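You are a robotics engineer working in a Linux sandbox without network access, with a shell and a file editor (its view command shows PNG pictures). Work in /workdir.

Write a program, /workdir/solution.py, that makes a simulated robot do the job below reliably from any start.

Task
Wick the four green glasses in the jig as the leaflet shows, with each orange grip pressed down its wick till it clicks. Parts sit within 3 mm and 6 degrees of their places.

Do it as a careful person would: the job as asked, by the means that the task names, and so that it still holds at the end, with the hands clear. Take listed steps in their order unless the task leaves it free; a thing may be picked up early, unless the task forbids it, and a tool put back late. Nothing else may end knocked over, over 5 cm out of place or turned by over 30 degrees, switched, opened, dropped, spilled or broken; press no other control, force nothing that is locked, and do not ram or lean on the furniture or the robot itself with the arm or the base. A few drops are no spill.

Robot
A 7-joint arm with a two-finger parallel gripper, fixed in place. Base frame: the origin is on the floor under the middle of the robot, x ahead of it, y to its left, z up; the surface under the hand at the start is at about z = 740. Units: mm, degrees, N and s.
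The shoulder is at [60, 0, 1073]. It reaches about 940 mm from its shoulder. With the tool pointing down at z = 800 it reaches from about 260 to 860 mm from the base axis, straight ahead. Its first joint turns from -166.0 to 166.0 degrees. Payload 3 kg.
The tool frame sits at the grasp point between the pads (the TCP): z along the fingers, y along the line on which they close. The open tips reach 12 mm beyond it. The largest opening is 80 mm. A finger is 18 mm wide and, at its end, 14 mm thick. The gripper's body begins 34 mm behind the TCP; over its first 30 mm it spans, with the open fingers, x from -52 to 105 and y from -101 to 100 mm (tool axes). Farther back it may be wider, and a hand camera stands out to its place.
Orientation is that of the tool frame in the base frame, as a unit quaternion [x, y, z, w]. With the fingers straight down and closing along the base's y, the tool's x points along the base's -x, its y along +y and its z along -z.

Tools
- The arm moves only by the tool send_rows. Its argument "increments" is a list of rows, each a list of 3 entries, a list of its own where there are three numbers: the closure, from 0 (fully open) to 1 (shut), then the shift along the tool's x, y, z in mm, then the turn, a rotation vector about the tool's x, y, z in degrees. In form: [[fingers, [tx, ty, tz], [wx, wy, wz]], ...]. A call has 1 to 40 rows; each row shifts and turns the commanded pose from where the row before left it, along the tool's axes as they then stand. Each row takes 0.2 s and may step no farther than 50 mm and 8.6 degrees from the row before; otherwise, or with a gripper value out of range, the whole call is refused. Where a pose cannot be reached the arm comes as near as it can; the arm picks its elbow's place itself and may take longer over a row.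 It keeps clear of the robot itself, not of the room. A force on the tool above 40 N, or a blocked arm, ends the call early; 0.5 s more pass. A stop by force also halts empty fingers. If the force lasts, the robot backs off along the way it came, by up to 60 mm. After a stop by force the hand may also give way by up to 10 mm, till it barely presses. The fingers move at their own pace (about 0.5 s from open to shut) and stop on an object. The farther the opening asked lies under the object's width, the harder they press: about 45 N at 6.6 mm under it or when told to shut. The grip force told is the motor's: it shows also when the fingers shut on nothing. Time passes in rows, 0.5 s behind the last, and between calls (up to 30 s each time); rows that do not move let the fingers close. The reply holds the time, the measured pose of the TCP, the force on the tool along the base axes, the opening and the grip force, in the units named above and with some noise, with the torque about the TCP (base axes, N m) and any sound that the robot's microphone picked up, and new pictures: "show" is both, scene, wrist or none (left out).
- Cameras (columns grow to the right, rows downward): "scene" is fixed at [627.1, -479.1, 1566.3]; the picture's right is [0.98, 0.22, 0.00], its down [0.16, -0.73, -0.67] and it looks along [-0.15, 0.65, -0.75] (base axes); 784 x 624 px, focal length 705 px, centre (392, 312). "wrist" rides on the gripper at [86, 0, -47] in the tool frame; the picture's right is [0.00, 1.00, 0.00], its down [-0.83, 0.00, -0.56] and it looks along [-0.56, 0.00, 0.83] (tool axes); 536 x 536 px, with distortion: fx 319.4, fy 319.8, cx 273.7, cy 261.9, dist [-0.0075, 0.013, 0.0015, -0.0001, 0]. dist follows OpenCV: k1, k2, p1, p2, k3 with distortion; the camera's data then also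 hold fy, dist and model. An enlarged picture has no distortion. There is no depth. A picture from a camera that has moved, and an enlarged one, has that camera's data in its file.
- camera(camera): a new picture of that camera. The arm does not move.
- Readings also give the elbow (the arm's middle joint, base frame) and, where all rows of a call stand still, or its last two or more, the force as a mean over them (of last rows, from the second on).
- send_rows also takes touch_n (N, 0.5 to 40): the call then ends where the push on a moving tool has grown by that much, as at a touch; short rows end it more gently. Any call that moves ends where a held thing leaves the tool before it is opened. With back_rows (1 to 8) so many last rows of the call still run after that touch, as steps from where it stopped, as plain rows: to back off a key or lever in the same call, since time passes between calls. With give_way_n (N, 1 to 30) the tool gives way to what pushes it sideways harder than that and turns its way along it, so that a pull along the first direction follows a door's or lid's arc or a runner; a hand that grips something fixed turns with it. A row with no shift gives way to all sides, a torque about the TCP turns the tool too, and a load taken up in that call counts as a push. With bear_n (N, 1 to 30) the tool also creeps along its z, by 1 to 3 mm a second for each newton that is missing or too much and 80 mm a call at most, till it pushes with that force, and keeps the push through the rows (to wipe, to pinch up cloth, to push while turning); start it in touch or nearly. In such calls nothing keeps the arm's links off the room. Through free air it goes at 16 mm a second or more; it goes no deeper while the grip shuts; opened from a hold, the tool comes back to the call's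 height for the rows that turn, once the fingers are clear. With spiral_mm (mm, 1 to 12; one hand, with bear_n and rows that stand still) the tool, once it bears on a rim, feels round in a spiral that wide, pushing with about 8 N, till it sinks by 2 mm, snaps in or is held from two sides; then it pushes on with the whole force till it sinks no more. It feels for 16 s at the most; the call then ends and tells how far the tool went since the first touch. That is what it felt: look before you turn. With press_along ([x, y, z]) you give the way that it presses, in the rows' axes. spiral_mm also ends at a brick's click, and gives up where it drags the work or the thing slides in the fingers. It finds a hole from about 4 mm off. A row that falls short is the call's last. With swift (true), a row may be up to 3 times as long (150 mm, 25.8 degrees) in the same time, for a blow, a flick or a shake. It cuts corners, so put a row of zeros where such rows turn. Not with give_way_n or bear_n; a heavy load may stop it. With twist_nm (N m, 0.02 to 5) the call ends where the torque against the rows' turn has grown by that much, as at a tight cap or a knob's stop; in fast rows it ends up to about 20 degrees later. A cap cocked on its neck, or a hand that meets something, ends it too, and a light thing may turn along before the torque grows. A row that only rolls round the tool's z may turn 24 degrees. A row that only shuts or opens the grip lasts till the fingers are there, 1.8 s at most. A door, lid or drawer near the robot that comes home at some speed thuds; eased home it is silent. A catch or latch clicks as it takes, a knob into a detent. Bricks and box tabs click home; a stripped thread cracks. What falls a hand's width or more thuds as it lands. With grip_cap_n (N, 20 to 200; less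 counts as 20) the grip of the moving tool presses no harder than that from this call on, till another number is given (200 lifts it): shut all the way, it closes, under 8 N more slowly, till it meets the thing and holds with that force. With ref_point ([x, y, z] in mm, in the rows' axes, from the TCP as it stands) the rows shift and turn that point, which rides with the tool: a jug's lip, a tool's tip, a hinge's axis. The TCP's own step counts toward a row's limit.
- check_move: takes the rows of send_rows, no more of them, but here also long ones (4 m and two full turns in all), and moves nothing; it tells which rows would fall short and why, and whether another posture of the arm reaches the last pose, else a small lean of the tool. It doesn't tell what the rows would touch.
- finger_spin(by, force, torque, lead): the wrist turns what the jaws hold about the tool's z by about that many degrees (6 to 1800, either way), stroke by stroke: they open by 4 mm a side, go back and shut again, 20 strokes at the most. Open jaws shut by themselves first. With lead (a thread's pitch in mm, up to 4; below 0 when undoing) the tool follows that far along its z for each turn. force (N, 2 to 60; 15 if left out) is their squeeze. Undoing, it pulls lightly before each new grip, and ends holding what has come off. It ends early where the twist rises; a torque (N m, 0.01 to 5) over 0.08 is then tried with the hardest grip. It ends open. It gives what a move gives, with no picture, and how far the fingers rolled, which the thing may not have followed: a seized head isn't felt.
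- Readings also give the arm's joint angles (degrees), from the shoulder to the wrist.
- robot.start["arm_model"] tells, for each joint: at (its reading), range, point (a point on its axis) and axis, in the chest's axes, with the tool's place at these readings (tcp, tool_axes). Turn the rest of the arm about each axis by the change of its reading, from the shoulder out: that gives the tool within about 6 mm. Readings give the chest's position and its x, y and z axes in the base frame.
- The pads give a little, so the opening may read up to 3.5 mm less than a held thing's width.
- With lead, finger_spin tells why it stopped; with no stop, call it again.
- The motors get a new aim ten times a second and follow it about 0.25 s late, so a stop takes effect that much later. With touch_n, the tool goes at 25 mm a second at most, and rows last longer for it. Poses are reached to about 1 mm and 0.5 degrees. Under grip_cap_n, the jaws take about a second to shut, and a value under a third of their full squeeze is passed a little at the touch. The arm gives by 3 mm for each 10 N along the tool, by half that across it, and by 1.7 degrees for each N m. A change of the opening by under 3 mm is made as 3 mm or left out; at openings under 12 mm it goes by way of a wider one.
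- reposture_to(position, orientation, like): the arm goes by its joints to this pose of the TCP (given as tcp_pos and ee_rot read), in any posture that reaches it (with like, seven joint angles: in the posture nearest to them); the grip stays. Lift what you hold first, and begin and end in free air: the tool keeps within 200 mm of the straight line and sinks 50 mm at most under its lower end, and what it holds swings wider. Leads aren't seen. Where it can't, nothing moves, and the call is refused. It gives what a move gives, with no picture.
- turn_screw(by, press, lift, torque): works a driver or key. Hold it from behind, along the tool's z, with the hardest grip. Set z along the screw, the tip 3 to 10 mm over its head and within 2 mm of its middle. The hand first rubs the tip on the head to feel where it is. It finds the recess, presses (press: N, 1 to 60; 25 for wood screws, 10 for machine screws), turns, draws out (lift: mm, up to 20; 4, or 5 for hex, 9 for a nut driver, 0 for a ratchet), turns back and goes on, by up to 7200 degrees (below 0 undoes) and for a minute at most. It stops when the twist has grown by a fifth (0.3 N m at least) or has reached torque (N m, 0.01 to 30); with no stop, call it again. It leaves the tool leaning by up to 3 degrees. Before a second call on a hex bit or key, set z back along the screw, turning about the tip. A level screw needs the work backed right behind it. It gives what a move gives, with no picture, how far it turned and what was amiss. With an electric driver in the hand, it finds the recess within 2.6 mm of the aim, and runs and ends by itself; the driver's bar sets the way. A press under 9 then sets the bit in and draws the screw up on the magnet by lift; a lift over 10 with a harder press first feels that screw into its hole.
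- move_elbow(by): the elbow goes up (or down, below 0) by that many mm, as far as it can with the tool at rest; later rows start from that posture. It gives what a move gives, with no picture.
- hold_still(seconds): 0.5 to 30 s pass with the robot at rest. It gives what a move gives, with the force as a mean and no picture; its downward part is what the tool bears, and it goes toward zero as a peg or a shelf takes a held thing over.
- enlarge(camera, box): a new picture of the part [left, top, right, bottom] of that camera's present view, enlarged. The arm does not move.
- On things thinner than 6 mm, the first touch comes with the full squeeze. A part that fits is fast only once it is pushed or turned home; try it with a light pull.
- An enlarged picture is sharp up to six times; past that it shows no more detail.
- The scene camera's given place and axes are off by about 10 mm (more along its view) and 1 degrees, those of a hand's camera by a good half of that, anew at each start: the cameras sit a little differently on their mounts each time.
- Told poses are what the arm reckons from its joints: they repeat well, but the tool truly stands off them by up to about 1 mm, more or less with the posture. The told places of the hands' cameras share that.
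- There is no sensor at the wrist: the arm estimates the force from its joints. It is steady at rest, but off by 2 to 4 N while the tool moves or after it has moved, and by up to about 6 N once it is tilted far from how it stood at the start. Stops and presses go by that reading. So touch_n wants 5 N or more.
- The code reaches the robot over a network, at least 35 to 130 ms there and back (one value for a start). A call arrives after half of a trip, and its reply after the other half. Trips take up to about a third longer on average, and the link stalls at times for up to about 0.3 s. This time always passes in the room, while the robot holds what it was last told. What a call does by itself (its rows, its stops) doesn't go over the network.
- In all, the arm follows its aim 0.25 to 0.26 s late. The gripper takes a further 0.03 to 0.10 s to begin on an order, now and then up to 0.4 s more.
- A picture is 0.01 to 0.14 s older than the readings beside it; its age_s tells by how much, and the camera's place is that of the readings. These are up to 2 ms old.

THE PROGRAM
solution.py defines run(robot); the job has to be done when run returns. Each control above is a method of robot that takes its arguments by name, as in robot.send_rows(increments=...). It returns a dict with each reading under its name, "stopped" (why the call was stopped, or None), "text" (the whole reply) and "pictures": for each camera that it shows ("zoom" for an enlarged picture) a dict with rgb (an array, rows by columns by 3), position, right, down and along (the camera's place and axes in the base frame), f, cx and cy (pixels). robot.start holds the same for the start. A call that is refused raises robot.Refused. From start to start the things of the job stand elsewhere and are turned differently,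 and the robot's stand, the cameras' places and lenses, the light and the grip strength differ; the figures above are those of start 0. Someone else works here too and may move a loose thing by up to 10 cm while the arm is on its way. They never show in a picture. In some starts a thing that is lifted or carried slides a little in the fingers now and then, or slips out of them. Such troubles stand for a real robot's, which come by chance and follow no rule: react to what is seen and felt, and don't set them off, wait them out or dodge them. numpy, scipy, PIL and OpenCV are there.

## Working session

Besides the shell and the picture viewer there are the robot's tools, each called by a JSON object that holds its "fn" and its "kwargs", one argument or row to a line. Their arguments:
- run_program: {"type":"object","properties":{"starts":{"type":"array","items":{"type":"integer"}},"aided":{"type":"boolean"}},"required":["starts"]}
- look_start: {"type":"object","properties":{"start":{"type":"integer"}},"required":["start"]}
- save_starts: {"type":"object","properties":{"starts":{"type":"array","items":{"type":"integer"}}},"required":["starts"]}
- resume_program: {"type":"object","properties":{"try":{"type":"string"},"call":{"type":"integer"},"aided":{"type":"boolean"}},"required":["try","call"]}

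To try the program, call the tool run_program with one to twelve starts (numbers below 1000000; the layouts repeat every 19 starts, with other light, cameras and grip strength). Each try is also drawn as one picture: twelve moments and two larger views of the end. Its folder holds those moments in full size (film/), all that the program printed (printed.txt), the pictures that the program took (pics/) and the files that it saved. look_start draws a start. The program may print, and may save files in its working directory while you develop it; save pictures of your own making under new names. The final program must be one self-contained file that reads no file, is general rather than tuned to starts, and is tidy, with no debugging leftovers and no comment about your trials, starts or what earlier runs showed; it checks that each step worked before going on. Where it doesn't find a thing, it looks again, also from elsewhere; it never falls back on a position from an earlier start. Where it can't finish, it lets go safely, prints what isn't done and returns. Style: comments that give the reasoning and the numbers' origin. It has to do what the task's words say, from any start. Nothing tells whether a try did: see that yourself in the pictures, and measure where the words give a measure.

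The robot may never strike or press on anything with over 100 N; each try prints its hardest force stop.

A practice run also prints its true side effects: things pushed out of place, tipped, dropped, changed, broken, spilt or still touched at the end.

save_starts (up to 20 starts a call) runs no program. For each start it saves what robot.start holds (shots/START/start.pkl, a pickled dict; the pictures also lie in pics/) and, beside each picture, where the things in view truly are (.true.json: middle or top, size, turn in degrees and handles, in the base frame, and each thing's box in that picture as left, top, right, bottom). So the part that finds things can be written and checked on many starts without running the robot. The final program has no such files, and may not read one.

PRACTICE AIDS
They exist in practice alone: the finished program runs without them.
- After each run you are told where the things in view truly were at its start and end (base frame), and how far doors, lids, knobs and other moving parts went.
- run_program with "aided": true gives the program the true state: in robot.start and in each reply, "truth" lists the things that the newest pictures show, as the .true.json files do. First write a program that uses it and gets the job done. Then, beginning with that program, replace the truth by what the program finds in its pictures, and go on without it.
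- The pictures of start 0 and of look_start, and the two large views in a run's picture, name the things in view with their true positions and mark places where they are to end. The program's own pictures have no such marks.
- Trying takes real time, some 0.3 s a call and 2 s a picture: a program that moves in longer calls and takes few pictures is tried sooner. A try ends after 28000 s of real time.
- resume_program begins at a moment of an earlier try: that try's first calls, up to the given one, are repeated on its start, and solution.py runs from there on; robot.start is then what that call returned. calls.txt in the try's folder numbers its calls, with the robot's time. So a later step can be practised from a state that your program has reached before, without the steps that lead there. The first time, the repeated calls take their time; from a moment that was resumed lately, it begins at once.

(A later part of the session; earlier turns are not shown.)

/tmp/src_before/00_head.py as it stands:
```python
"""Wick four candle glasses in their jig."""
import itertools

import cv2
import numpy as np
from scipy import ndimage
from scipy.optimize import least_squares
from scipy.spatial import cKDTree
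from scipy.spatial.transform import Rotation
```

```bash
cd /workdir; cat src/50_plan.py
```

```text
# ---------------------------------------------------------------- grasps and ways

AMPLE = 12.         # mm of clearance; more than this is no better
SEAT_LEAN = 31.     # degrees; a hand that leans more at a seat has a poor view of it


def let_go_opening(width):
    """The fingers back off 7 mm a side, but less from a wick, where they may be in the glass's mouth."""
    return min(width + (14 if width > 5 else 10), OPEN)


class Room:
    """Tells how far the hand, and what it holds, keeps from everything else."""

    def __init__(self, bench, *left_out):
        self.bench = bench
        self.points = np.vstack([thing.skin() for thing in bench.others(*left_out)])
        self.tree = cKDTree(self.points)

    def headroom(self, points):
        """Height over the floor. Rags lie off the board's ends, heaped up to 100 mm; that is allowed for."""
        beyond = abs(apply(inv(self.bench.board.T), points)[:, 0]) - BOARD.size[0] / 2 - 45
        return points[:, 2] - self.bench.floor(points) - np.clip(1.3 * beyond, 0, 110)

    def gap(self, T, opening, held=None):
        """The least clearance, at most AMPLE. The body's shape is less well known, so it counts as 3 mm fatter."""
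        local = apply(inv(T), self.points)
        least = self.headroom(apply(T, BODY_CORNERS)).min() - 3
        for boxes, extra in ((finger_boxes(opening), 0), (BODY_BOXES, 3)):
            near = ((local > boxes[:, 0].min(0) - AMPLE - extra) & (local < boxes[:, 1].max(0) + AMPLE + extra)).all(1)
            if near.any():
                least = min(least, box_gaps(local[near], boxes).min() - extra)
        if held is not None:
            skin = apply(T @ held.in_hand, held.kind.skin)
            least = min(least, self.tree.query(skin, distance_upper_bound=AMPLE)[0].min() - 2, self.headroom(skin).min())
        return min(least, AMPLE)

    def tip_gap(self, T, width, opening):
        """How high the fingertips stay over the floor while they close, if they are up to 1 mm off."""
        x, y, z = np.meshgrid(np.linspace(-10, 10, 6), np.linspace(width / 2, opening / 2 + 15, 6), np.linspace(-6, TIP, 6))
        tips = np.stack([x, y, z], -1).reshape(-1, 3)
        return self.headroom(apply(T, np.vstack([tips, tips * (1, -1, 1)]))).min()


BODY_CORNERS = np.vstack([corners(*box) for box in BODY_BOXES])


class Hold:
    """A way to take a part: the tool's pose in the part's own axes, and the width between the pads.

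    The pads' middle lies `along` the part's length from the usual place. With a skew the hand comes turned
    about the vertical, and the closing pads swing the bar round to them.
    """

    def __init__(self, kind, R, along, skew):
        corner = 9 * (abs(R[2, 0]) + abs(R[2, 2]))       # how far the pads reach down from their middle
        # Glass and wick are taken by the top. At the seat the pads have to stay 2 mm over the glass's rim
        # with a bar, and 2 mm over the bar with a grip; these two are taken by the middle to be turned over.
        height = {GLASS: 46., WICK: 70., BAR: BAR_STEP + 2 + corner, GRIP: 2 + corner}[kind]
        if kind in (BAR, GRIP) and angle_between(R[:, 2], -UP) > SEAT_LEAN:
            height = kind.middle[2]
        self.G = pose(((0, 0, height + along) if kind.round else (along, 0, height)) - R @ PAD, R)
        self.width, self.skew = 3. if kind is WICK else kind.size[np.argmax(abs(R[:, 1]))], skew
        self.cost = abs(along) / (1 if kind is GRIP else 20) + 1.5 * (kind is BAR and self.width > 20) + abs(skew) / 5
        self.key = (*np.round(R[2], 2), along, self.width)       # holds with one key are set down alike

    def swung(self, T):
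        """The pose that the closing pads give a part that has the pose T."""
        if not self.skew:
            return T
        pivot = apply(T @ self.G, PAD)
        return flat(pivot, self.skew) @ pose(-pivot) @ T


def holds(part):
    """All holds that come from above and close about level."""
    kind = part.kind
    if kind.round:
        turns = [turn([0, 0, spin + heading(part.T[2, :3])]) for spin in range(0, 360, 15)]
    else:
        turns = [turn([side, 0, 0]) @ turn([0, 0, spin]) for side in (0, 90) for spin in range(0, 360, 180 if side else 90)]
    for R in (Q @ hand(0, pitch) for pitch in np.arange(-180., 180., 7.5) for Q in turns):
        _, closing, pointing = part.T[2, :3] @ R
        if pointing > -.34 or abs(closing) > .34:
            continue
        if kind is BAR:
            # By its ends, across its sides, or over its step.
            shifts = ((0,), (0, -12, 12, -24, 24), (0, -12, 12))[np.argmax(abs(R[:, 1]))]
        else:
            # A lying wick is higher off the board towards its tab.
            shifts = {GLASS: (0,), WICK: (0, 6, 11) if part.tilt < 45 else (0, -12, -22), GRIP: (0, 5)}[kind]
        for along, skew in itertools.product(shifts, range(-40, 41, 10) if kind is BAR and len(shifts) > 1 else (0,)):
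            yield Hold(kind, R, along, skew)


def awkwardness(T, arm):
    """A cost for the hand's lean and the wrist's winding; endless where the arm cannot or should not go."""
    yaw, pitch, roll = hand_angles(T[:3, :3])
    if not (-55 < pitch < 78 and abs(roll) < 20 and arm.reaches(T, 7)):
        return np.inf
    winding = wrap(yaw - arm.bearing(T[:3, 3]))
    return (pitch / 25) ** 2 + abs(pitch) / 30 + (roll / 6) ** 2 + (winding / 200) ** 2 + 8 * (not arm.reaches(T))


def tightness(gap):
    return np.inf if gap < 1.5 else 12 / gap - 12 / AMPLE


class Plan:
    """How one part is taken (pick: the tool's pose) and where it goes (goal: the part's pose)."""

    def __init__(self, part, hold, pick, opening, goal, site, cost):
        self.part, self.hold, self.pick, self.opening = part, hold, pick, opening
        self.goal, self.site, self.cost = goal, site, cost


def take_with(part, hold, room):
    """The tool's pose, the opening and the cost of taking the part so."""
    best, swung = (None, None, np.inf), hold.swung(part.T)
    skin, skew = apply(swung, part.kind.skin), np.radians(abs(hold.skew))
    if hold.skew and (room.tree.query(skin)[0].min() < 4 or room.headroom(skin).min() < -2):
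        return best
    for spare, cost in ((8, 0), (4, .8)):
        opening = min(hold.width / np.cos(skew) + 22 * np.tan(skew) + 2 * spare, OPEN)
        T = swung @ hold.G
        T = shifted(T, UP * max(1 - room.tip_gap(T, hold.width, opening), 0))
        # After that lift the pads must still cover the part's middle line, and the palm must clear it.
        local = apply(inv(T), skin)
        between = (abs(local[:, 0]) < 8) & (local[:, 2] < TIP - 2.5) & (local[:, 2] > -5)
        if not between.any() or np.ptp(local[between, 1]) < .93 * hold.width or box_gaps(local, BODY_BOXES).min() < 5:
            continue
        cost += tightness(min(room.gap(T, opening), room.gap(T, hold.width)))
        if cost < best[2]:
            best = T, opening, cost
        if cost < .8:
            break
    return best


def best_plan(part, ends, bench, arm):
    """The easiest way to take the part and bring it to an end; None if there is none.

    ends(G) lists the ends for a hold G as (the part's pose, site, cost).
    """
    room, best, known = Room(bench, part), None, {}
    options = [(hold.cost + awkwardness(hold.swung(part.T) @ hold.G, arm), hold) for hold in holds(part)]
    for cost, hold in sorted(options, key=lambda pair: pair[0]):
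        limit = np.inf if best is None else best.cost
        if cost >= limit:
            break
        pick, opening, more = take_with(part, hold, room)
        if cost + more >= limit:
            continue
        G = inv(hold.swung(part.T)) @ pick
        key = hold.key + (round(float(np.linalg.norm(G[:3, 3] - hold.G[:3, 3]))),)
        if key not in known:
            known[key] = best_end(G, hold.width, ends(G), room, arm)
        tool, site, last = known[key]
        if cost + more + last < limit:
            best = Plan(part, hold, pick, opening, tool @ inv(G), site, cost + more + last)
    return best


def best_end(G, width, ends, room, arm):
    """The end that leaves the hand most at ease: the tool's pose there, the site and the cost."""
    best = None, None, np.inf
    for cost, T, site in sorted(((cost + awkwardness(goal @ G, arm), goal @ G, site) for goal, site, cost in ends),
                                key=lambda end: end[0]):
        if cost >= best[2]:
            break
        opening = let_go_opening(width)
        cost += tightness(min(room.gap(T, width), room.gap(T, opening)))
        if cost < best[2] and room.tip_gap(T, width, opening) > .5:
            best = T, site, cost
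    return best


def seats(kind, sites, bench):
    """Ends at these sites, with each turn that the part may have there."""
    ends = [(bench.seat(kind, site) @ flat((0, 0, 0), yaw), site, .05 * n)
            for n, site in enumerate(sites) for yaw in range(0, 360, 15 if kind.round else 180)]
    return lambda G: ends if angle_between(G[:3, 2], -UP) < SEAT_LEAN else []


def clearings(part, bench):
    """Ends on a free patch of the board, the more upright the better, for a part that needs a new hold."""
    kind = part.kind
    grid = Chart(bench.board.T, (-340, -110), (341, 111), 20).points.reshape(-1, 3) + UP * BOARD.size[2]
    free = np.min([thing.gaps(grid) for thing in bench.others(part)], 0)
    merit = np.minimum(free, 110) - np.linalg.norm(grid - part.middle, axis=1) / 15 - abs(np.linalg.norm(grid[:, :2], axis=1) - 560) / 8
    merit[free < 45] = -np.inf
    spots = []
    while len(spots) < 3 and np.isfinite(merit.max()):
        spots.append(grid[merit.argmax()])
        merit[np.linalg.norm(grid - spots[-1], axis=1) < 80] = -np.inf

    def ends(G):
        found, small = [], kind in (BAR, GRIP)
        for pitch in np.arange(-52.5, 76., 7.5):
            R = hand(0, pitch) @ G[:3, :3].T
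            tilt = angle_between(R[:, 2], UP)
            rest = 90 * round(tilt / 90)
            # Bars and grips settle flat from 25 degrees (they tip at 38 and more); the tall parts must stand true.
            if abs(tilt - rest) < (25 if small or rest else 4) and (kind.round or abs(R[2, 0]) < .1):
                # Letting go a little over the board leaves the hand room to lean further.
                for spot, over in itertools.product(spots, (0, 4, 8) if small else (0,)):
                    T = shifted(bench.rested(kind, R, spot), UP * over - spot)
                    cost = rest / 2 + abs(tilt - rest) / 3 + over / 4
                    found += [(flat(spot, yaw) @ T, None, cost) for yaw in range(0, 360, 30)]
        return found
    return ends


def shut_in(part, bench, arm):
    """Whether the hand could hardly get at the part once the jig is full."""
    full = copy.copy(bench)
    full.parts = [Thing(kind, bench.seat(kind, site)) for kind in SEATS for site in SITES]
    plan = best_plan(part, clearings(part, full), full, arm)
    return plan is None or Room(full).gap(plan.pick, plan.opening) < 3.5


def way(start, goal, room, arm, opening, held):
    """Stops that lead up, across and down to the goal, no higher than needed; None if there are none."""
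    middle = (start[:3, 3] + goal[:3, 3]) / 2
    middle[:2] *= min(1, 600 / np.linalg.norm(middle[:2]))
    # The way clears a glass wherever someone may have put one, and leaves room for a load that slides down.
    sag = UP * (0 if held is None else 8)
    hangs = TIP if held is None else max(TIP, start[2, 3] - apply(start @ held.in_hand, held.kind.skin)[:, 2].min())
    lowest = room.bench.board.top + GLASS.size[2] + hangs + 8
    for z in np.arange(max(start[2, 3], goal[2, 3], lowest), 1200, 15):
        # Straight across, or by way of a place near the robot where the hand has room to turn.
        for via in ([], [pose(middle, start[:3, :3]), pose(middle, goal[:3, :3])]):
            stops = [arm.within_reach(pose((*T[:2, 3], z), T[:3, :3]), 8) for T in [start, *via, goal]]
            poses = stops[:1] + [T for A, B in zip(stops, stops[1:]) for T in arm.between(A, B, 15, 7)]
            if all(arm.reaches(T, 12) for T in poses) and all(room.gap(shifted(T, -sag), opening, held) >= AMPLE - 3 for T in poses):
                return stops + [goal]
    return None
```

```bash
cd /workdir; cat src/00_head.py src/10_geom.py src/15_shapes.py src/30_arm.py
```

```text
"""Wick four candle glasses in their jig."""
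import copy
import itertools

import cv2
import numpy as np
from scipy import ndimage
from scipy.optimize import least_squares
from scipy.spatial import cKDTree
from scipy.spatial.transform import Rotation
# ---------------------------------------------------------------- poses (4 x 4, mm and degrees)

UP = np.array([0., 0., 1.])


def unit(v):
    return np.asarray(v, float) / np.linalg.norm(v)


def turn(rotvec):
    return Rotation.from_rotvec(np.asarray(rotvec, float), degrees=True).as_matrix()


def turn_of(R):
    return Rotation.from_matrix(R).as_rotvec(degrees=True)


def pose(p=(0, 0, 0), R=None):
    T = np.eye(4)
    T[:3, 3] = p
    if R is not None:
        T[:3, :3] = R
    return T


def inv(T):
    return pose(-T[:3, :3].T @ T[:3, 3], T[:3, :3].T)


def apply(T, points):
    return np.asarray(points, float) @ T[:3, :3].T + T[:3, 3]


def shifted(T, by):
    return pose(T[:3, 3] + by, T[:3, :3])


def flat(p, yaw):
    """Pose of something that stands upright at p."""
    return pose(p, turn([0, 0, yaw]))


def heading(v):
    return float(np.degrees(np.arctan2(v[1], v[0])))


def level(yaw):
    """The horizontal unit vector with that heading."""
    return np.array([np.cos(np.radians(yaw)), np.sin(np.radians(yaw)), 0.])


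def wrap(angle):
    return (angle + 180.) % 360. - 180.


def angle_between(a, b):
    return float(np.degrees(np.arccos(np.clip(unit(a) @ unit(b), -1, 1))))


def swing(a, b):
    """The least turn that takes direction a to direction b."""
    axis = np.cross(a, b)
    if np.linalg.norm(axis) < 1e-9:
        axis = np.cross(a, [.6, .48, .64])
    return turn(unit(axis) * angle_between(a, b))


def hand(yaw, pitch=0., roll=0.):
    """Tool axes: fingers down, camera looking towards yaw. Pitch above 0 lifts the camera's side."""
    return turn([0, 0, yaw]) @ np.diag([-1., 1., -1.]) @ turn([0, pitch, 0]) @ turn([roll, 0, 0])


def hand_angles(R):
    """Yaw, pitch and roll as hand() takes them."""
    yaw, pitch, roll = Rotation.from_matrix(R @ np.diag([-1., 1., -1.])).as_euler('ZYX', degrees=True)
    return yaw, pitch, -roll


def ring(radius, z, n=48):
    a = np.linspace(0, 2 * np.pi, n, endpoint=False)
    return np.stack([radius * np.cos(a), radius * np.sin(a), np.full(n, float(z))], 1)


def corners(low, high):
    return np.array(list(itertools.product(*zip(low, high))), float)
# ---------------------------------------------------------------- the kit and the hand
# Sizes in mm, measured on the kit. A thing's origin is the middle of its underside, z is its up.

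def ramp(x, zero, one):
    return np.clip((x - zero) / (one - zero), 0, 1)


def drum(radius, low, high, top_radius=None):
    return np.vstack([ring(radius, low), ring(top_radius or radius, high)])


def block(length, width, low, high):
    return corners((-length / 2, -width / 2, low), (length / 2, width / 2, high))


class Kind:
    """A sort of thing: its convex pieces, its mouths and measures of a pixel's tones.

    A mouth is (middle, radius, 1 on top or -1 below, -1 if darker than its rim or 1 if lighter).
    looks (or else also) rises by 1 or more across a clear edge into it; stands_out tells it from all else (0 to 1).
    """

    def __init__(self, name, size, pieces, looks, mouths=(), stands_out=None, also=None, faint_below=-1.):
        self.name, self.size, self.pieces, self.mouths = name, size, pieces, mouths
        self.looks, self.stands_out, self.also = looks, stands_out or looks, also
        self.faint_below = faint_below        # its outline is often unseen below this height
        self.round = size[0] == size[1]
        self.middle = np.array([0, 0, size[2] / 2])
        self.boxes = np.array([(piece.min(0), piece.max(0)) for piece in pieces])
        self.skin = np.vstack([skin_of(piece) for piece in pieces])

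    def pinched(self, direction, share):
        """The same kind as it looks between the pads, which press it narrower along that direction."""
        kind = copy.copy(self)
        kind.also = self.also or (lambda red, blue, light: light / .3)         # so close, a lit face washes out to white
        kind.pieces = [piece - (1 - share) * np.outer(piece @ direction, direction) for piece in self.pieces]
        return kind


def skin_of(piece, gap=3.5):
    """Points on the surface of a block or drum, for clearance checks."""
    low, high = piece.min(0), piece.max(0)
    gap = max(gap, (high - low).max() / 70)
    axes = [np.linspace(a, b, int(np.ceil((b - a) / gap)) + 1) for a, b in zip(low, high)]
    grid = np.stack(np.meshgrid(*axes, indexing='ij'), -1).reshape(-1, 3)
    if len(piece) == 8:
        return grid[((grid == low) | (grid == high)).any(1)]
    lids = grid[((grid[:, 2] == low[2]) | (grid[:, 2] == high[2])) & (np.hypot(grid[:, 0], grid[:, 1]) < high[0])]
    return np.vstack([lids] + [ring(high[0], z, max(6, int(7 * high[0] / gap))) for z in axes[2]])


POCKETS = 82. * np.array([-1.5, -.5, .5, 1.5])      # along the jig
STAND_HOLES = 44. * np.array([-1.5, -.5, .5, 1.5])
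STAND_FLOOR = 6.                                    # where a wick's tab rests in the stand
RECESS = 3.                                         # how far the seat of the tab lies under the glass's floor
BAR_STEP = 5.                                       # the step under a bar, which drops into the glass

# Tones are natural logs against the grey board: red = R/G, blue = B/G, light = G. The limits lie
# about half way between each material and its neighbours (red, blue, light):
# jig .5 -.3 -.3; stand .35 -.5 .5; bar .13 -.3 .8; grip .65 -1.3 .3; table .13 0 .4; mat -.4 0 .3.
BOARD = Kind('board', (800, 330, 12), [block(800, 330, 11.9, 12)],
             lambda red, blue, light: -(light / 2 + 3 * abs(red + .03)) / .3,
             stands_out=lambda red, blue, light: ramp(light / 2 + 3 * abs(red + .03), .8, -.1))
JIG = Kind('jig', (345, 85, 28), [block(345, 85, 2, 28)],
           lambda red, blue, light: ramp(red, .15, .35) * ramp(light, .7, .3) * ramp(blue, -.9, -.6),
           [((x, 0, 26), 26, 1, -1) for x in POCKETS])
STAND = Kind('stand', (180, 42, 32), [block(180, 42, 0, 32)],
             lambda red, blue, light: ramp(red, .1, .25) * ramp(blue, -.15, -.35) * ramp(light, -.7, -.3),
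             [((x, 0, 31), 8.7, 1, -1) for x in STAND_HOLES])
LEAFLET = Kind('leaflet', (420, 2, 300), [block(424, 2, 0, 300)], None)         # an A3 sheet on a card
# Glass takes red and light away from whatever lies behind it, but where it is seen at a graze it mirrors the board.
GLASS = Kind('glass', (52, 52, 62), [drum(25, 0, 62, 26)],
             lambda red, blue, light: -(light + red) / .15,
             [((0, 0, 62), 26, 1, 1), ((0, 0, 62), 23, 1, 1)],
             stands_out=lambda red, blue, light: ramp(red, -.1, -.3) * ramp(light, .15, -.15),
             also=lambda red, blue, light: -np.sqrt(red ** 2 + blue ** 2 + (light + .2) ** 2 / 4) / .15, faint_below=40.)
WICK = Kind('wick', (15, 15, 95), [drum(1.5, 4, 92), drum(7.5, 0, 1), drum(1.5, 92, 95, .7)],
            lambda red, blue, light: (light + blue) / .25)
TAB = Kind('tab', (15, 15, 1), [drum(7.5, 0, .6)], WICK.looks)
BAR = Kind('bar', (72, 16, 14),
           [block(72, 16, BAR_STEP, 14), np.vstack([block(41, 15.5, 0, 5)[1::2], block(38, 13, 0, 5)[::2]])],
           lambda red, blue, light: ramp(blue, -.06, -.18) * ramp(red, -.08, 0) * ramp(red + blue, .1, -.03)
           * ramp(red, .55, .42) * ramp(light, -1.2, -.5),
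           [((0, 0, 14), 2.1, 1, -1), ((0, 0, 0), 5.7, -1, -1)])
GRIP = Kind('grip', (15, 15, 16), [drum(7.5, 0, 16)],
            lambda red, blue, light: ramp(red - blue, .6, 1.4),
            [((0, 0, 16), 1.7, 1, -1), ((0, 0, 0), 4.1, -1, -1)])

# How high each part's underside ends above the jig's, in the leaflet's order: the pocket's floor,
# the recess in the glass's floor, the glass's rim less the bar's step, the bar's top.
SEATS = {GLASS: 14., WICK: 21., BAR: 71., GRIP: 85.}

TIP = 12.      # the fingertips' reach beyond the TCP
OPEN = 80.     # the widest opening
PAD = np.array([0., 0., 3.])       # the middle of the pads, which are 18 mm square


def finger_boxes(opening):
    """Low and high corners in the tool's axes: each finger's pad, slanting neck and root."""
    half = opening / 2
    one = np.array([[(-9, half, -6), (9, half + 14, TIP)],
                    [(-10, half, -15), (10, half + 20, -6)],
                    [(-11, half, -34), (11, half + 26, -15)]], float)
    other = one * [1, -1, 1]
    other[:, :, 1] = other[:, ::-1, 1]
    return np.vstack([one, other])


# The rest of the hand, measured in the scene camera: palm, housing, the box on its back,
# the camera and its stalk, the flange with its handle, the wrist.
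BODY_BOXES = np.array([[(-21, -103, -60), (21, 103, -34)],
                       [(-28, -103, -118), (28, 103, -60)],
                       [(-56, -18, -85), (-20, 18, -45)],
                       [(73, -15, -88), (112, 15, -49)],
                       [(20, -8, -104), (80, 8, -66)],
                       [(-50, -105, -160), (50, 105, -110)],
                       [(-60, -60, -300), (60, 60, -160)]], float)
# ---------------------------------------------------------------- arm and eye

class Trouble(Exception):
    """A step did not work out. If things are not as they were thought to be, near tells where to look."""

    def __init__(self, why, near=None):
        super().__init__(why)
        self.near = near


class Arm:
    """Sends absolute poses through the robot's relative rows."""

    def __init__(self, robot):
        self.robot = robot
        self.clicks = 0
        self.note(robot.start)
        self.aim = self.tool.copy()          # what the robot is taken to be aiming at
        self.closure = float(np.clip(1 - self.width / OPEN, 0, 1))
        model = robot.start['arm_model']
        self.shoulder = np.add(robot.start['chest position'], model['point'][0])
        self.wrist_range = model['range'][6]

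    def note(self, reply):
        self.reply, self.joints = reply, reply['joint angles']
        self.stopped = reply['stopped'] or ('out of reach' if 'out of reach' in reply['text'] else None)
        self.tool = pose(reply['tcp_pos'], Rotation.from_quat(reply['ee_rot']).as_matrix())
        self.width, self.force = reply['gripper_width'], np.array(reply['ft_force'], float)
        self.clicks += any(sound in str(reply.get('heard')) for sound in ('snap', 'click'))

    def bearing(self, p):
        return heading(np.asarray(p) - self.shoulder)

    def wound_yaw(self, T):
        """The tool's yaw, counted so that it passes through no stop of the last joint."""
        middle = self.bearing(T[:3, 3]) - np.mean(self.wrist_range)
        return middle + wrap(hand_angles(T[:3, :3])[0] - middle)

    def reaches(self, T, slack=0.):
        """A quick test from the arm's build; check_move has the last word.

        The wrist joint lies 207 mm behind the TCP and 88 mm aside, and at most 719 mm from the shoulder.
        Fingers that point far outward come into line with the forearm, where the wrist flips over.
        """
        z = T[:3, 2]
        to_shoulder = self.shoulder - (T[:3, 3] - 207 * z)
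        along = to_shoulder @ z
        span = np.hypot(np.linalg.norm(to_shoulder - along * z) - 88, along)
        last_joint = self.bearing(T[:3, 3]) - self.wound_yaw(T)
        return (190 < span < 706 + slack and z @ level(self.bearing(T[:3, 3])) < np.sin(np.radians(33 + slack / 4))
                and self.wrist_range[0] + 20 - slack < last_joint < self.wrist_range[1] - 20 + slack)

    def within_reach(self, T, slack=0.):
        """The pose, drawn towards the robot if it lies too far out."""
        nearer = (shifted(T, -by * level(self.bearing(T[:3, 3]))) for by in range(0, 200, 5))
        return next((near for near in nearer if self.reaches(near, slack)), T)

    def between(self, A, B, step, turn_step=8., eased=False):
        """Poses from A (left out) to B, on a straight line and with the wrist wound the allowed way."""
        a, b = (np.array([self.wound_yaw(T), *hand_angles(T[:3, :3])[1:]]) for T in (A, B))
        sweep = abs(b - a)[0] + np.linalg.norm((b - a)[1:])
        n = max(int(np.ceil(max(np.linalg.norm(B[:3, 3] - A[:3, 3]) / step, sweep / turn_step))), 1)
        pace = np.array([.5] + [1.] * (n - 1) + [.5]) if eased and n > 1 else np.ones(n)
        return [pose(A[:3, 3] + s * (B[:3, 3] - A[:3, 3]), hand(*(a + s * (b - a))))
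                for s in np.cumsum(pace) / pace.sum()]

    def rows(self, start, poses):
        steps = [inv(A) @ B for A, B in zip([start] + poses, poses)]
        return [[self.closure, d[:3, 3].tolist(), turn_of(d[:3, :3]).tolist()] for d in steps]

    def follow(self, poses, **options):
        """Run through the poses; says whether the arm got through without a stop."""
        for k in range(0, len(poses), 40):
            part = poses[k:k + 40]
            self.note(self.robot.send_rows(increments=self.rows(self.aim, part), **options))
            self.aim = part[-1].copy()
            if self.stopped:
                self.aim = self.tool.copy()
                return False
        return True

    def move(self, *stops, step=45., still=1, **options):
        """Go straight from stop to stop, and learn from where the arm ends how its aim is off."""
        poses = []
        for A, B in zip((self.aim,) + stops, stops):
            if not np.allclose(A, B, atol=.01):
                # A still row at each stop keeps the lagging arm from cutting the corner.
                poses += self.between(A, B, step, eased=True) + [B]
        if not self.follow(poses + [stops[-1]] * (still - bool(poses)), **options):
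            return False
        # Joint friction scatters the end by some 0.4 mm, so only a part of a small error is real.
        off = self.tool[:3, 3] - self.aim[:3, 3]
        share = 1. if np.linalg.norm(off) > 2.5 else .4
        twist = turn_of(self.tool[:3, :3] @ self.aim[:3, :3].T)
        self.aim = pose(self.aim[:3, 3] + share * off, turn(share * twist) @ self.aim[:3, :3])
        return True

    def raise_elbow(self):
        """From move to move the elbow sags sideways (the third joint turns), until the first joint meets its stop."""
        for _ in range(3):
            if abs(self.joints[2]) > 15:
                self.note(self.robot.move_elbow(by=200))

    def unwind(self, z):
        """Get back to the posture with the elbow on top, at a height where the hand may swing wide."""
        self.move(pose((*self.aim[:2, 3], z), self.aim[:3, :3]))
        bearing = self.bearing(self.tool[:3, 3])
        # The joints' angles are those of an arm that holds its hand straight down at middle reach.
        self.note(self.robot.reposture_to(position=(480 * level(bearing) + UP * z).tolist(),
                                          orientation=Rotation.from_matrix(hand(bearing)).as_quat().tolist(),
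                                          like=[bearing, 0, 0, 110, 0, 70, 0]))
        self.aim = self.tool.copy()

    def open_to(self, opening):
        self.closure = float(np.clip(1 - opening / OPEN, 0, 1))
        self.follow([self.aim.copy()])


class Eye:
    """The hand camera."""

    def __init__(self, robot, arm):
        self.robot, self.arm = robot, arm
        self.lens = robot.start['pictures']['wrist']
        self.told_mount = inv(arm.tool) @ camera_pose(self.lens)
        self.fix = np.eye(4)
        self.grey = np.array([88., 88., 80.])       # the board's usual colour, until it is measured

    @property
    def mount(self):
        return self.told_mount @ self.fix

    def look(self, points=None, margin=6.):
        """A picture of the whole view, or enlarged round the given points with a margin in mm."""
        size = np.array(self.lens['rgb'].shape[1::-1])
        side, low = size.min(), np.zeros(2)
        if points is not None:
            c = apply(inv(self.arm.tool @ self.mount), points)
            depth = np.maximum(c[:, 2:], 20.)
            px = np.array([self.lens['cx'], self.lens['cy']]) + self.lens['f'] * c[:, :2] / depth
            # Past six times there is no more detail.
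            side = int(np.clip(np.ptp(px, axis=0).max() + 2 * margin * self.lens['f'] / depth.min(), side / 6, side))
            low = np.clip((px.min(0) + px.max(0) - side) / 2, 0, size - side)
        box = [int(low[0]), int(low[1]), int(low[0]) + int(side), int(low[1]) + int(side)]
        view = View(self.robot.enlarge(camera='wrist', box=box)['pictures']['zoom'], self, self.arm.width)
        self.arm.tool = view.tool.copy()            # finer than the readings' rounded quaternion
        return view
```

```bash
cd /workdir; cat src/70_work.py
```

```text
# ---------------------------------------------------------------- the job

class Job(Scout):
    def __init__(self, robot):
        super().__init__(robot)
        self.tries = dict.fromkeys(SEATS, 20)       # moves left for each kind

    def doubt(self, part, why):
        part.doubted = True
        return Trouble(f'the {part.kind.name} {why}', near=part.middle)

    def adopt(self, thing, f):
        """Take over the fit from one view. The view may be a poor one, so a weak fit is let pass after a closer look."""
        confirmed, thing.confirmed = thing.confirmed, False
        if f.support > .45:
            thing.T = f.T
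        elif f.support < .2 or not confirmed:
            raise self.doubt(thing, 'is not where it was')

    def pick(self, plan):
        part, kind, arm = plan.part, plan.part.kind, self.arm
        G = inv(part.T) @ plan.pick
        closing = plan.pick[:3, 1]
        up = unit(UP - closing * closing[2])
        arm.closure = 1 - plan.opening / OPEN
        self.travel(shifted(plan.pick, up * LOOK_HEIGHT))
        views, looked_at = [self.eye.look()], part.confirmed
        self.adopt(part, fit(kind, part.T, views, 4, [3, 3, .5, .5, .5, 3], self.bench.blockers(part.middle, part)))
        if kind is GRIP and part.site is None and not looked_at and wrong_way_round(part.T, views):
            raise self.doubt(part, 'seems to be the wrong way round')
        pick = part.T @ G
        if Room(self.bench, part).gap(pick, plan.opening) < 1:
            raise Trouble(f'the fingers would not fit beside the {kind.name}')
        self.go(shifted(pick, up * (LOOK_HEIGHT - 15)), still=2)
        if self.feel_to(pick, 7) and arm.tool[2, 3] > pick[2, 3] + 2:
            raise self.doubt(part, 'could not be reached: the fingers met something')
        arm.open_to(0)
        # The pads give, so the opening reads up to 3.5 mm short.
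        if not max(plan.hold.width - 4, .8) < arm.width < plan.hold.width + 1.5:
            arm.open_to(plan.opening)
            raise self.doubt(part, 'was not caught')
        # The pads have centred and squared it, so it differs from the planned hold only within their plane.
        off = inv(arm.tool) @ plan.hold.swung(part.T) @ plan.hold.G
        off = pose(off[:3, 3] * (1, 0, 1), turn(turn_of(off[:3, :3]) * (0, 1, 0)))
        self.held = Load(part, off @ inv(plan.hold.G), arm.width, plan.hold.width)
        self.bench.parts.remove(part)

    def release(self, T):
        """Open the fingers and draw them up; the part is then taken to have that pose."""
        part = self.held.part
        self.arm.open_to(let_go_opening(self.held.width))
        part.T, part.site, self.held = T, None, None
        self.bench.parts.append(part)
        self.go(shifted(self.arm.aim, UP * LOOK_HEIGHT), step=15, still=3)
        return part

    def move_tab(self, view, tab):
        """Note that the held wick's tab is at that point; its stem still runs through the pads, in their plane."""
        foot, stem = self.held.in_hand[:3, 3], self.held.in_hand[:3, 2]
        pinch, tab = foot + stem * ((PAD - foot) @ stem), apply(inv(view.tool), tab) * (1, 0, 1)
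        self.held.in_hand = pose(tab, swing(stem, pinch - tab) @ self.held.in_hand[:3, :3])

    def see_held(self, view):
        """Measure how the part sits in the fingers; if it has slid much, the way to its seat has to be planned anew."""
        load, before = self.held, self.held.in_hand
        if load.kind is WICK:
            # Its creep down the fingers looks like a lean, so only a lean that could make it miss the glass is believed.
            tab = find_tab(view, apply(view.tool, before[:3, 3]), load.share)
            if tab is not None and np.linalg.norm(apply(inv(view.tool), tab) - before[:3, 3]) > 12:
                self.move_tab(view, tab)
        else:
            f = fit_held(load.kind.pinched(before[1, :3], load.share), before, view)
            now = inv(view.tool) @ f.T
            # Too little of a held glass shows to measure more than a plain slide. It is then set down and taken afresh.
            plain = np.linalg.norm((now - before)[:3, 3]) > 8 and load.part.moves < 2
            if f.support > .4 and (load.kind is not GLASS or plain):
                load.in_hand = now
        if np.linalg.norm((load.in_hand - before)[:3, 3]) > 5 or angle_between(load.in_hand[:3, 2], before[:3, 2]) > 5:
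            raise Trouble(f'the {load.kind.name} has slid in the fingers')

    def see_site(self, view, kind, site):
        """Where the seat is, judged by what the part is to rest in."""
        bench = self.bench
        seat = bench.seat(kind, site)[:3, 3]
        base = bench.jig if kind is GLASS else bench.at(BAR if kind is GRIP else GLASS, site)
        blockers = bench.blockers(seat, base) + [(glass.T, GLASS.boxes) for glass in bench.of(GLASS) if kind is GLASS]
        self.adopt(base, fit(base.kind, base.T, [self.masked(view)], 4, [2, 2, .2, .05, .05, .5], blockers, pivot=seat))
        return bench.seat(kind, site)[:3, 3] if kind is GLASS else np.array([*base.T[:2, 3], seat[2]])

    def lower_wick(self, seat):
        """Work the tab into the recess in the glass's floor, which leaves it half a millimetre a side."""
        load, arm = self.held, self.arm
        for _ in range(3):
            end = seat @ inv(load.in_hand)
            self.go(shifted(end, UP * 15), step=10, still=2)
            # The wick creeps in the fingers and slides up them at about 6 N, so the touch may not be felt.
            self.feel_to(shifted(end, -UP), 6, gentle=16)
            # Now that the tab's height is known, one picture tells where it is.
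            view = self.eye.look(seat[:3, 3] + ring(14, RECESS), 2)
            tab = find_tab(view, seat[:3, 3] + UP * RECESS / 2, load.share)
            if tab is None or np.linalg.norm((tab - seat[:3, 3])[:2]) < 3.5:
                break
            self.move_tab(view, view.at_height(tab, seat[2, 3] + RECESS))
        # The chamfer holds the tab by friction; a shrinking circle under a steady push works it down.
        top = pose((*end[:2, 3], arm.aim[2, 3]), end[:3, :3])
        arm.follow([shifted(top, min(2.5, 6 * (1 - s)) * level(900 * s) - UP * (1.5 + 4.5 * s))
                    for s in np.linspace(0, 1, 21)], touch_n=20)
        self.check_hold()

    def lower(self, end):
        """Lower the held part until it rests; says how far short of the end that is."""
        for force in (7, 7, 10):
            self.feel_to(shifted(end, -UP * 4), force, gentle=10)
            short = self.arm.tool[2, 3] - end[2, 3]
            if short < 3:
                break
        return short

    def press(self, site):
        """Press the held grip down, harder and harder, until it clicks. Push fits take up to about 25 N."""
        for force in (12, 18, 25, 32):
            if self.arm.clicks:
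                break
            self.feel_to(shifted(self.arm.aim, -UP * 14), force, gentle=14)
        if self.arm.clicks:
            self.bench.clicked.add(site)

    def put_in(self, goal, site):
        """Carry the held part over its seat, lower it there, let go and check it."""
        load, kind, arm, bench = self.held, self.held.kind, self.arm, self.bench
        # It has to pass the jig's top, the glass's rim or the wick's tip.
        depth = {GLASS: JIG.size[2], WICK: SEATS[GLASS] + GLASS.size[2]}.get(kind, SEATS[WICK] + WICK.size[2]) - SEATS[kind]
        self.travel(shifted(goal, UP * (depth + 20)) @ inv(load.in_hand))
        view = self.eye.look()
        self.see_held(view)
        seat = pose(self.see_site(view, kind, site), goal[:3, :3])
        end = seat @ inv(load.in_hand)
        entry = shifted(end, UP * (depth + 4))
        if kind in (BAR, GRIP):
            entry[:2, 3] += apply(bench.at(WICK, site).T, (0, 0, WICK.size[2]))[:2] - seat[:2, 3]
        self.go(entry, step=10, still=2)
        arm.clicks = 0
        if kind is WICK:
            self.lower_wick(seat)
        else:
            short = self.lower(end)
            if kind is GRIP and short < depth - 12:      # the wick's tip is well up in it
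                self.press(site)
            elif short > (8 if kind is GLASS else 3):
                self.go(entry, step=10)
                raise Trouble(f'the {kind.name} would not go in')
        self.check_seat(self.release(seat), site)

    def check_seat(self, part, site):
        """See that the part has come to rest in its seat, and that the wick stands."""
        bench, views = self.bench, [self.eye.look()]
        if part.kind is WICK:             # a wick that leans along the line of sight looks upright
            views += self.close_looks(part.middle, 100, 2, part)
        for thing in [part] + [bench.at(WICK, site)] * (part.kind is BAR):
            spread = [.7, .7, .3, 4, 4, .01] if thing.kind is WICK else [2, 2, .7, .5, .5, 3]
            f = fit(thing.kind, thing.T, views, 4, spread, bench.blockers(thing.middle, thing), pivot=thing.T[:3, 3])
            if f.support < (.7 if len(views) > 1 else .45) or not bench.sits(Thing(thing.kind, f.T), site):
                part.doubted = True
                raise self.doubt(thing, 'is not seated')
            thing.T = f.T
        part.site = site

    def put_down(self, goal):
        """Set the held part down on the board, and see how it has settled."""
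        end = goal @ inv(self.held.in_hand)
        self.travel(shifted(end, UP * 30))
        self.feel_to(shifted(end, -UP * 3), 7, gentle=25)
        part = self.release(self.arm.tool @ self.held.in_hand)
        part.moves += 1
        if not self.inspect(part):
            raise self.doubt(part, 'is not where it was left')

    def press_again(self, site):
        """Take hold of a grip that is on its wick but has not clicked, and press it home."""
        grip = self.bench.at(GRIP, site)
        plan = best_plan(grip, lambda G: [(grip.T, site, 0)], self.bench, self.arm)
        if plan is None:
            raise Trouble('the grip cannot be taken hold of')
        self.pick(plan)
        self.arm.clicks = 0
        self.press(site)
        self.check_seat(self.release(pose((*grip.T[:2, 3], self.bench.seat(GRIP, site)[2, 3]), grip.T[:3, :3])), site)

    def to_seats(self, part):
        """The ends for a part at the sites that need it next and are free."""
        return seats(part.kind, [site for site in SITES if self.bench.next_kind(site) is part.kind
                                 and all(other is part for other in self.bench.in_the_way(site))], self.bench)

    def plans(self, kind):
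        """Plans, the most urgent first; some are None."""
        bench, arm = self.bench, self.arm
        # What is in the way goes first, from the top down, since one part may be threaded on another.
        strays = [part for site in SITES if bench.next_kind(site) is kind for part in bench.in_the_way(site)]
        for part in sorted(strays, key=lambda part: -part.middle[2]):
            if part.kind is kind:
                yield best_plan(part, self.to_seats(part), bench, arm)
            yield best_plan(part, clearings(part, bench), bench, arm)
        # Small parts between the jig and the leaflet have to come out before the glasses and wicks fence them in.
        for part in bench.of(BAR) + bench.of(GRIP):
            if kind in (GLASS, WICK) and not (part.handy or part.moves or part.site is not None):
                part.handy = not shut_in(part, bench, arm)
                yield None if part.handy else best_plan(part, clearings(part, bench), bench, arm)
        # Then those that lie askew, while there is a choice of sites.
        loose = sorted((part for part in bench.of(kind) if part.site is None and part not in strays), key=lambda part: -round(part.tilt / 20))
        yield from (best_plan(part, self.to_seats(part), bench, arm) for part in loose)
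        yield from (best_plan(part, clearings(part, bench), bench, arm) for part in loose if part.moves < 4)

    def take(self, kind):
        """Pick up a part that can go to its seat, or else one that is better set down elsewhere first."""
        plan = next(filter(None, self.plans(kind)), None)
        if plan is None:
            self.tries[kind] -= 3
            for part in self.bench.parts:
                part.doubted |= part.kind is kind if part.site is None else self.bench.next_kind(part.site) is kind
            raise Trouble(f'no {kind.name} is to be had')
        self.pick(plan)
        return plan.goal, plan.site

    def replan(self, kind):
        """A new end for the part in the fingers: a seat while that still promises well, else the board."""
        load, G = self.held, inv(self.held.in_hand)
        ends = [(goal, site, cost + 20) for goal, site, cost in clearings(load.part, self.bench)(G)]
        if load.kind is kind and load.misses < (1 if kind is GLASS else 3):
            ends += self.to_seats(load.part)(G)
        tool, site, _ = best_end(G, load.width, ends, Room(self.bench), self.arm)
        if tool is None:
            raise Trouble(f'there is nowhere to set the {load.kind.name} down')
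        return tool @ load.in_hand, site

    def advance(self, kind):
        goal, site = self.take(kind) if self.held is None else self.replan(kind)
        if site is None:
            self.put_down(goal)
        else:
            self.put_in(goal, site)

    def recover(self, trouble):
        """Draw the hand up, and look again at whatever is in doubt or missing."""
        arm, bench = self.arm, self.bench
        if self.held is not None:
            self.held.misses += 1
        # Empty fingers that have snapped shut open again only when they are clear.
        arm.move(shifted(arm.aim, UP * max(bench.jig.top + 130 - arm.aim[2, 3], 10)), step=15)
        if abs(arm.joints[2]) > 45 or 'out of reach' in str(trouble):
            arm.unwind(bench.jig.top + 330)
        if self.held is None:
            arm.open_to(OPEN)
        if trouble.near is not None:
            self.look_round(trouble.near)
        if any(map(self.missing, SEATS)) or any(part.doubted for part in bench.parts):
            self.sweep()

    def work(self):
        """Step by step as the leaflet goes: all glasses, all wicks, all bars, all grips."""
        views = self.set_up()
        for kind in SEATS:
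            self.count_in(kind, views)
        trouble = Trouble('some parts have not been found') if any(map(self.missing, SEATS)) else None
        presses, checked = dict.fromkeys(SITES, 1), False
        for _ in range(100):
            try:
                if trouble is not None:
                    last, trouble = trouble, None
                    self.recover(last)
                kind = next((kind for kind in SEATS if self.tries[kind] > 0 and kind in map(self.bench.next_kind, SITES)), None)
                silent = [site for site in SITES if self.bench.at(GRIP, site) and site not in self.bench.clicked and presses[site]]
                if silent and self.held is None:
                    presses[silent[0]] -= 1
                    self.press_again(silent[0])
                elif kind is not None:
                    self.tries[kind] -= 1
                    self.advance(kind)
                elif self.held is not None:
                    self.advance(None)
                elif not checked:
                    checked = True
                    self.look_round(self.bench.jig.middle)
                else:
                    return
            except Trouble as new:
                trouble = new
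            except self.robot.Refused as refusal:
                trouble = Trouble(f'the robot refused a call ({refusal})')

    def finish(self):
        """Leave the hand empty and clear, and tell what is not done."""
        arm, bench = self.arm, self.bench
        if self.held is not None:
            self.feel_to(shifted(arm.aim, -UP * (arm.aim[2, 3] - bench.board.top)), 7)
            self.release(arm.tool @ self.held.in_hand)
        if bench is None:
            return print('Not done: nothing has been put together.')
        arm.move(arm.within_reach(pose((*arm.aim[:2, 3], max(arm.aim[2, 3], bench.jig.top + 220)), arm.aim[:3, :3])), step=30)
        for site in SITES:
            kind = bench.next_kind(site)
            if kind is not None or site not in bench.clicked:
                print(f'Not done: pocket {site + 1}', f'lacks its {kind.name}.' if kind else 'has a grip that did not click.')


def run(robot):
    job = Job(robot)
    try:
        job.work()
    except Trouble as trouble:
        print('Stopped:', trouble)
    finally:
        job.finish()
```

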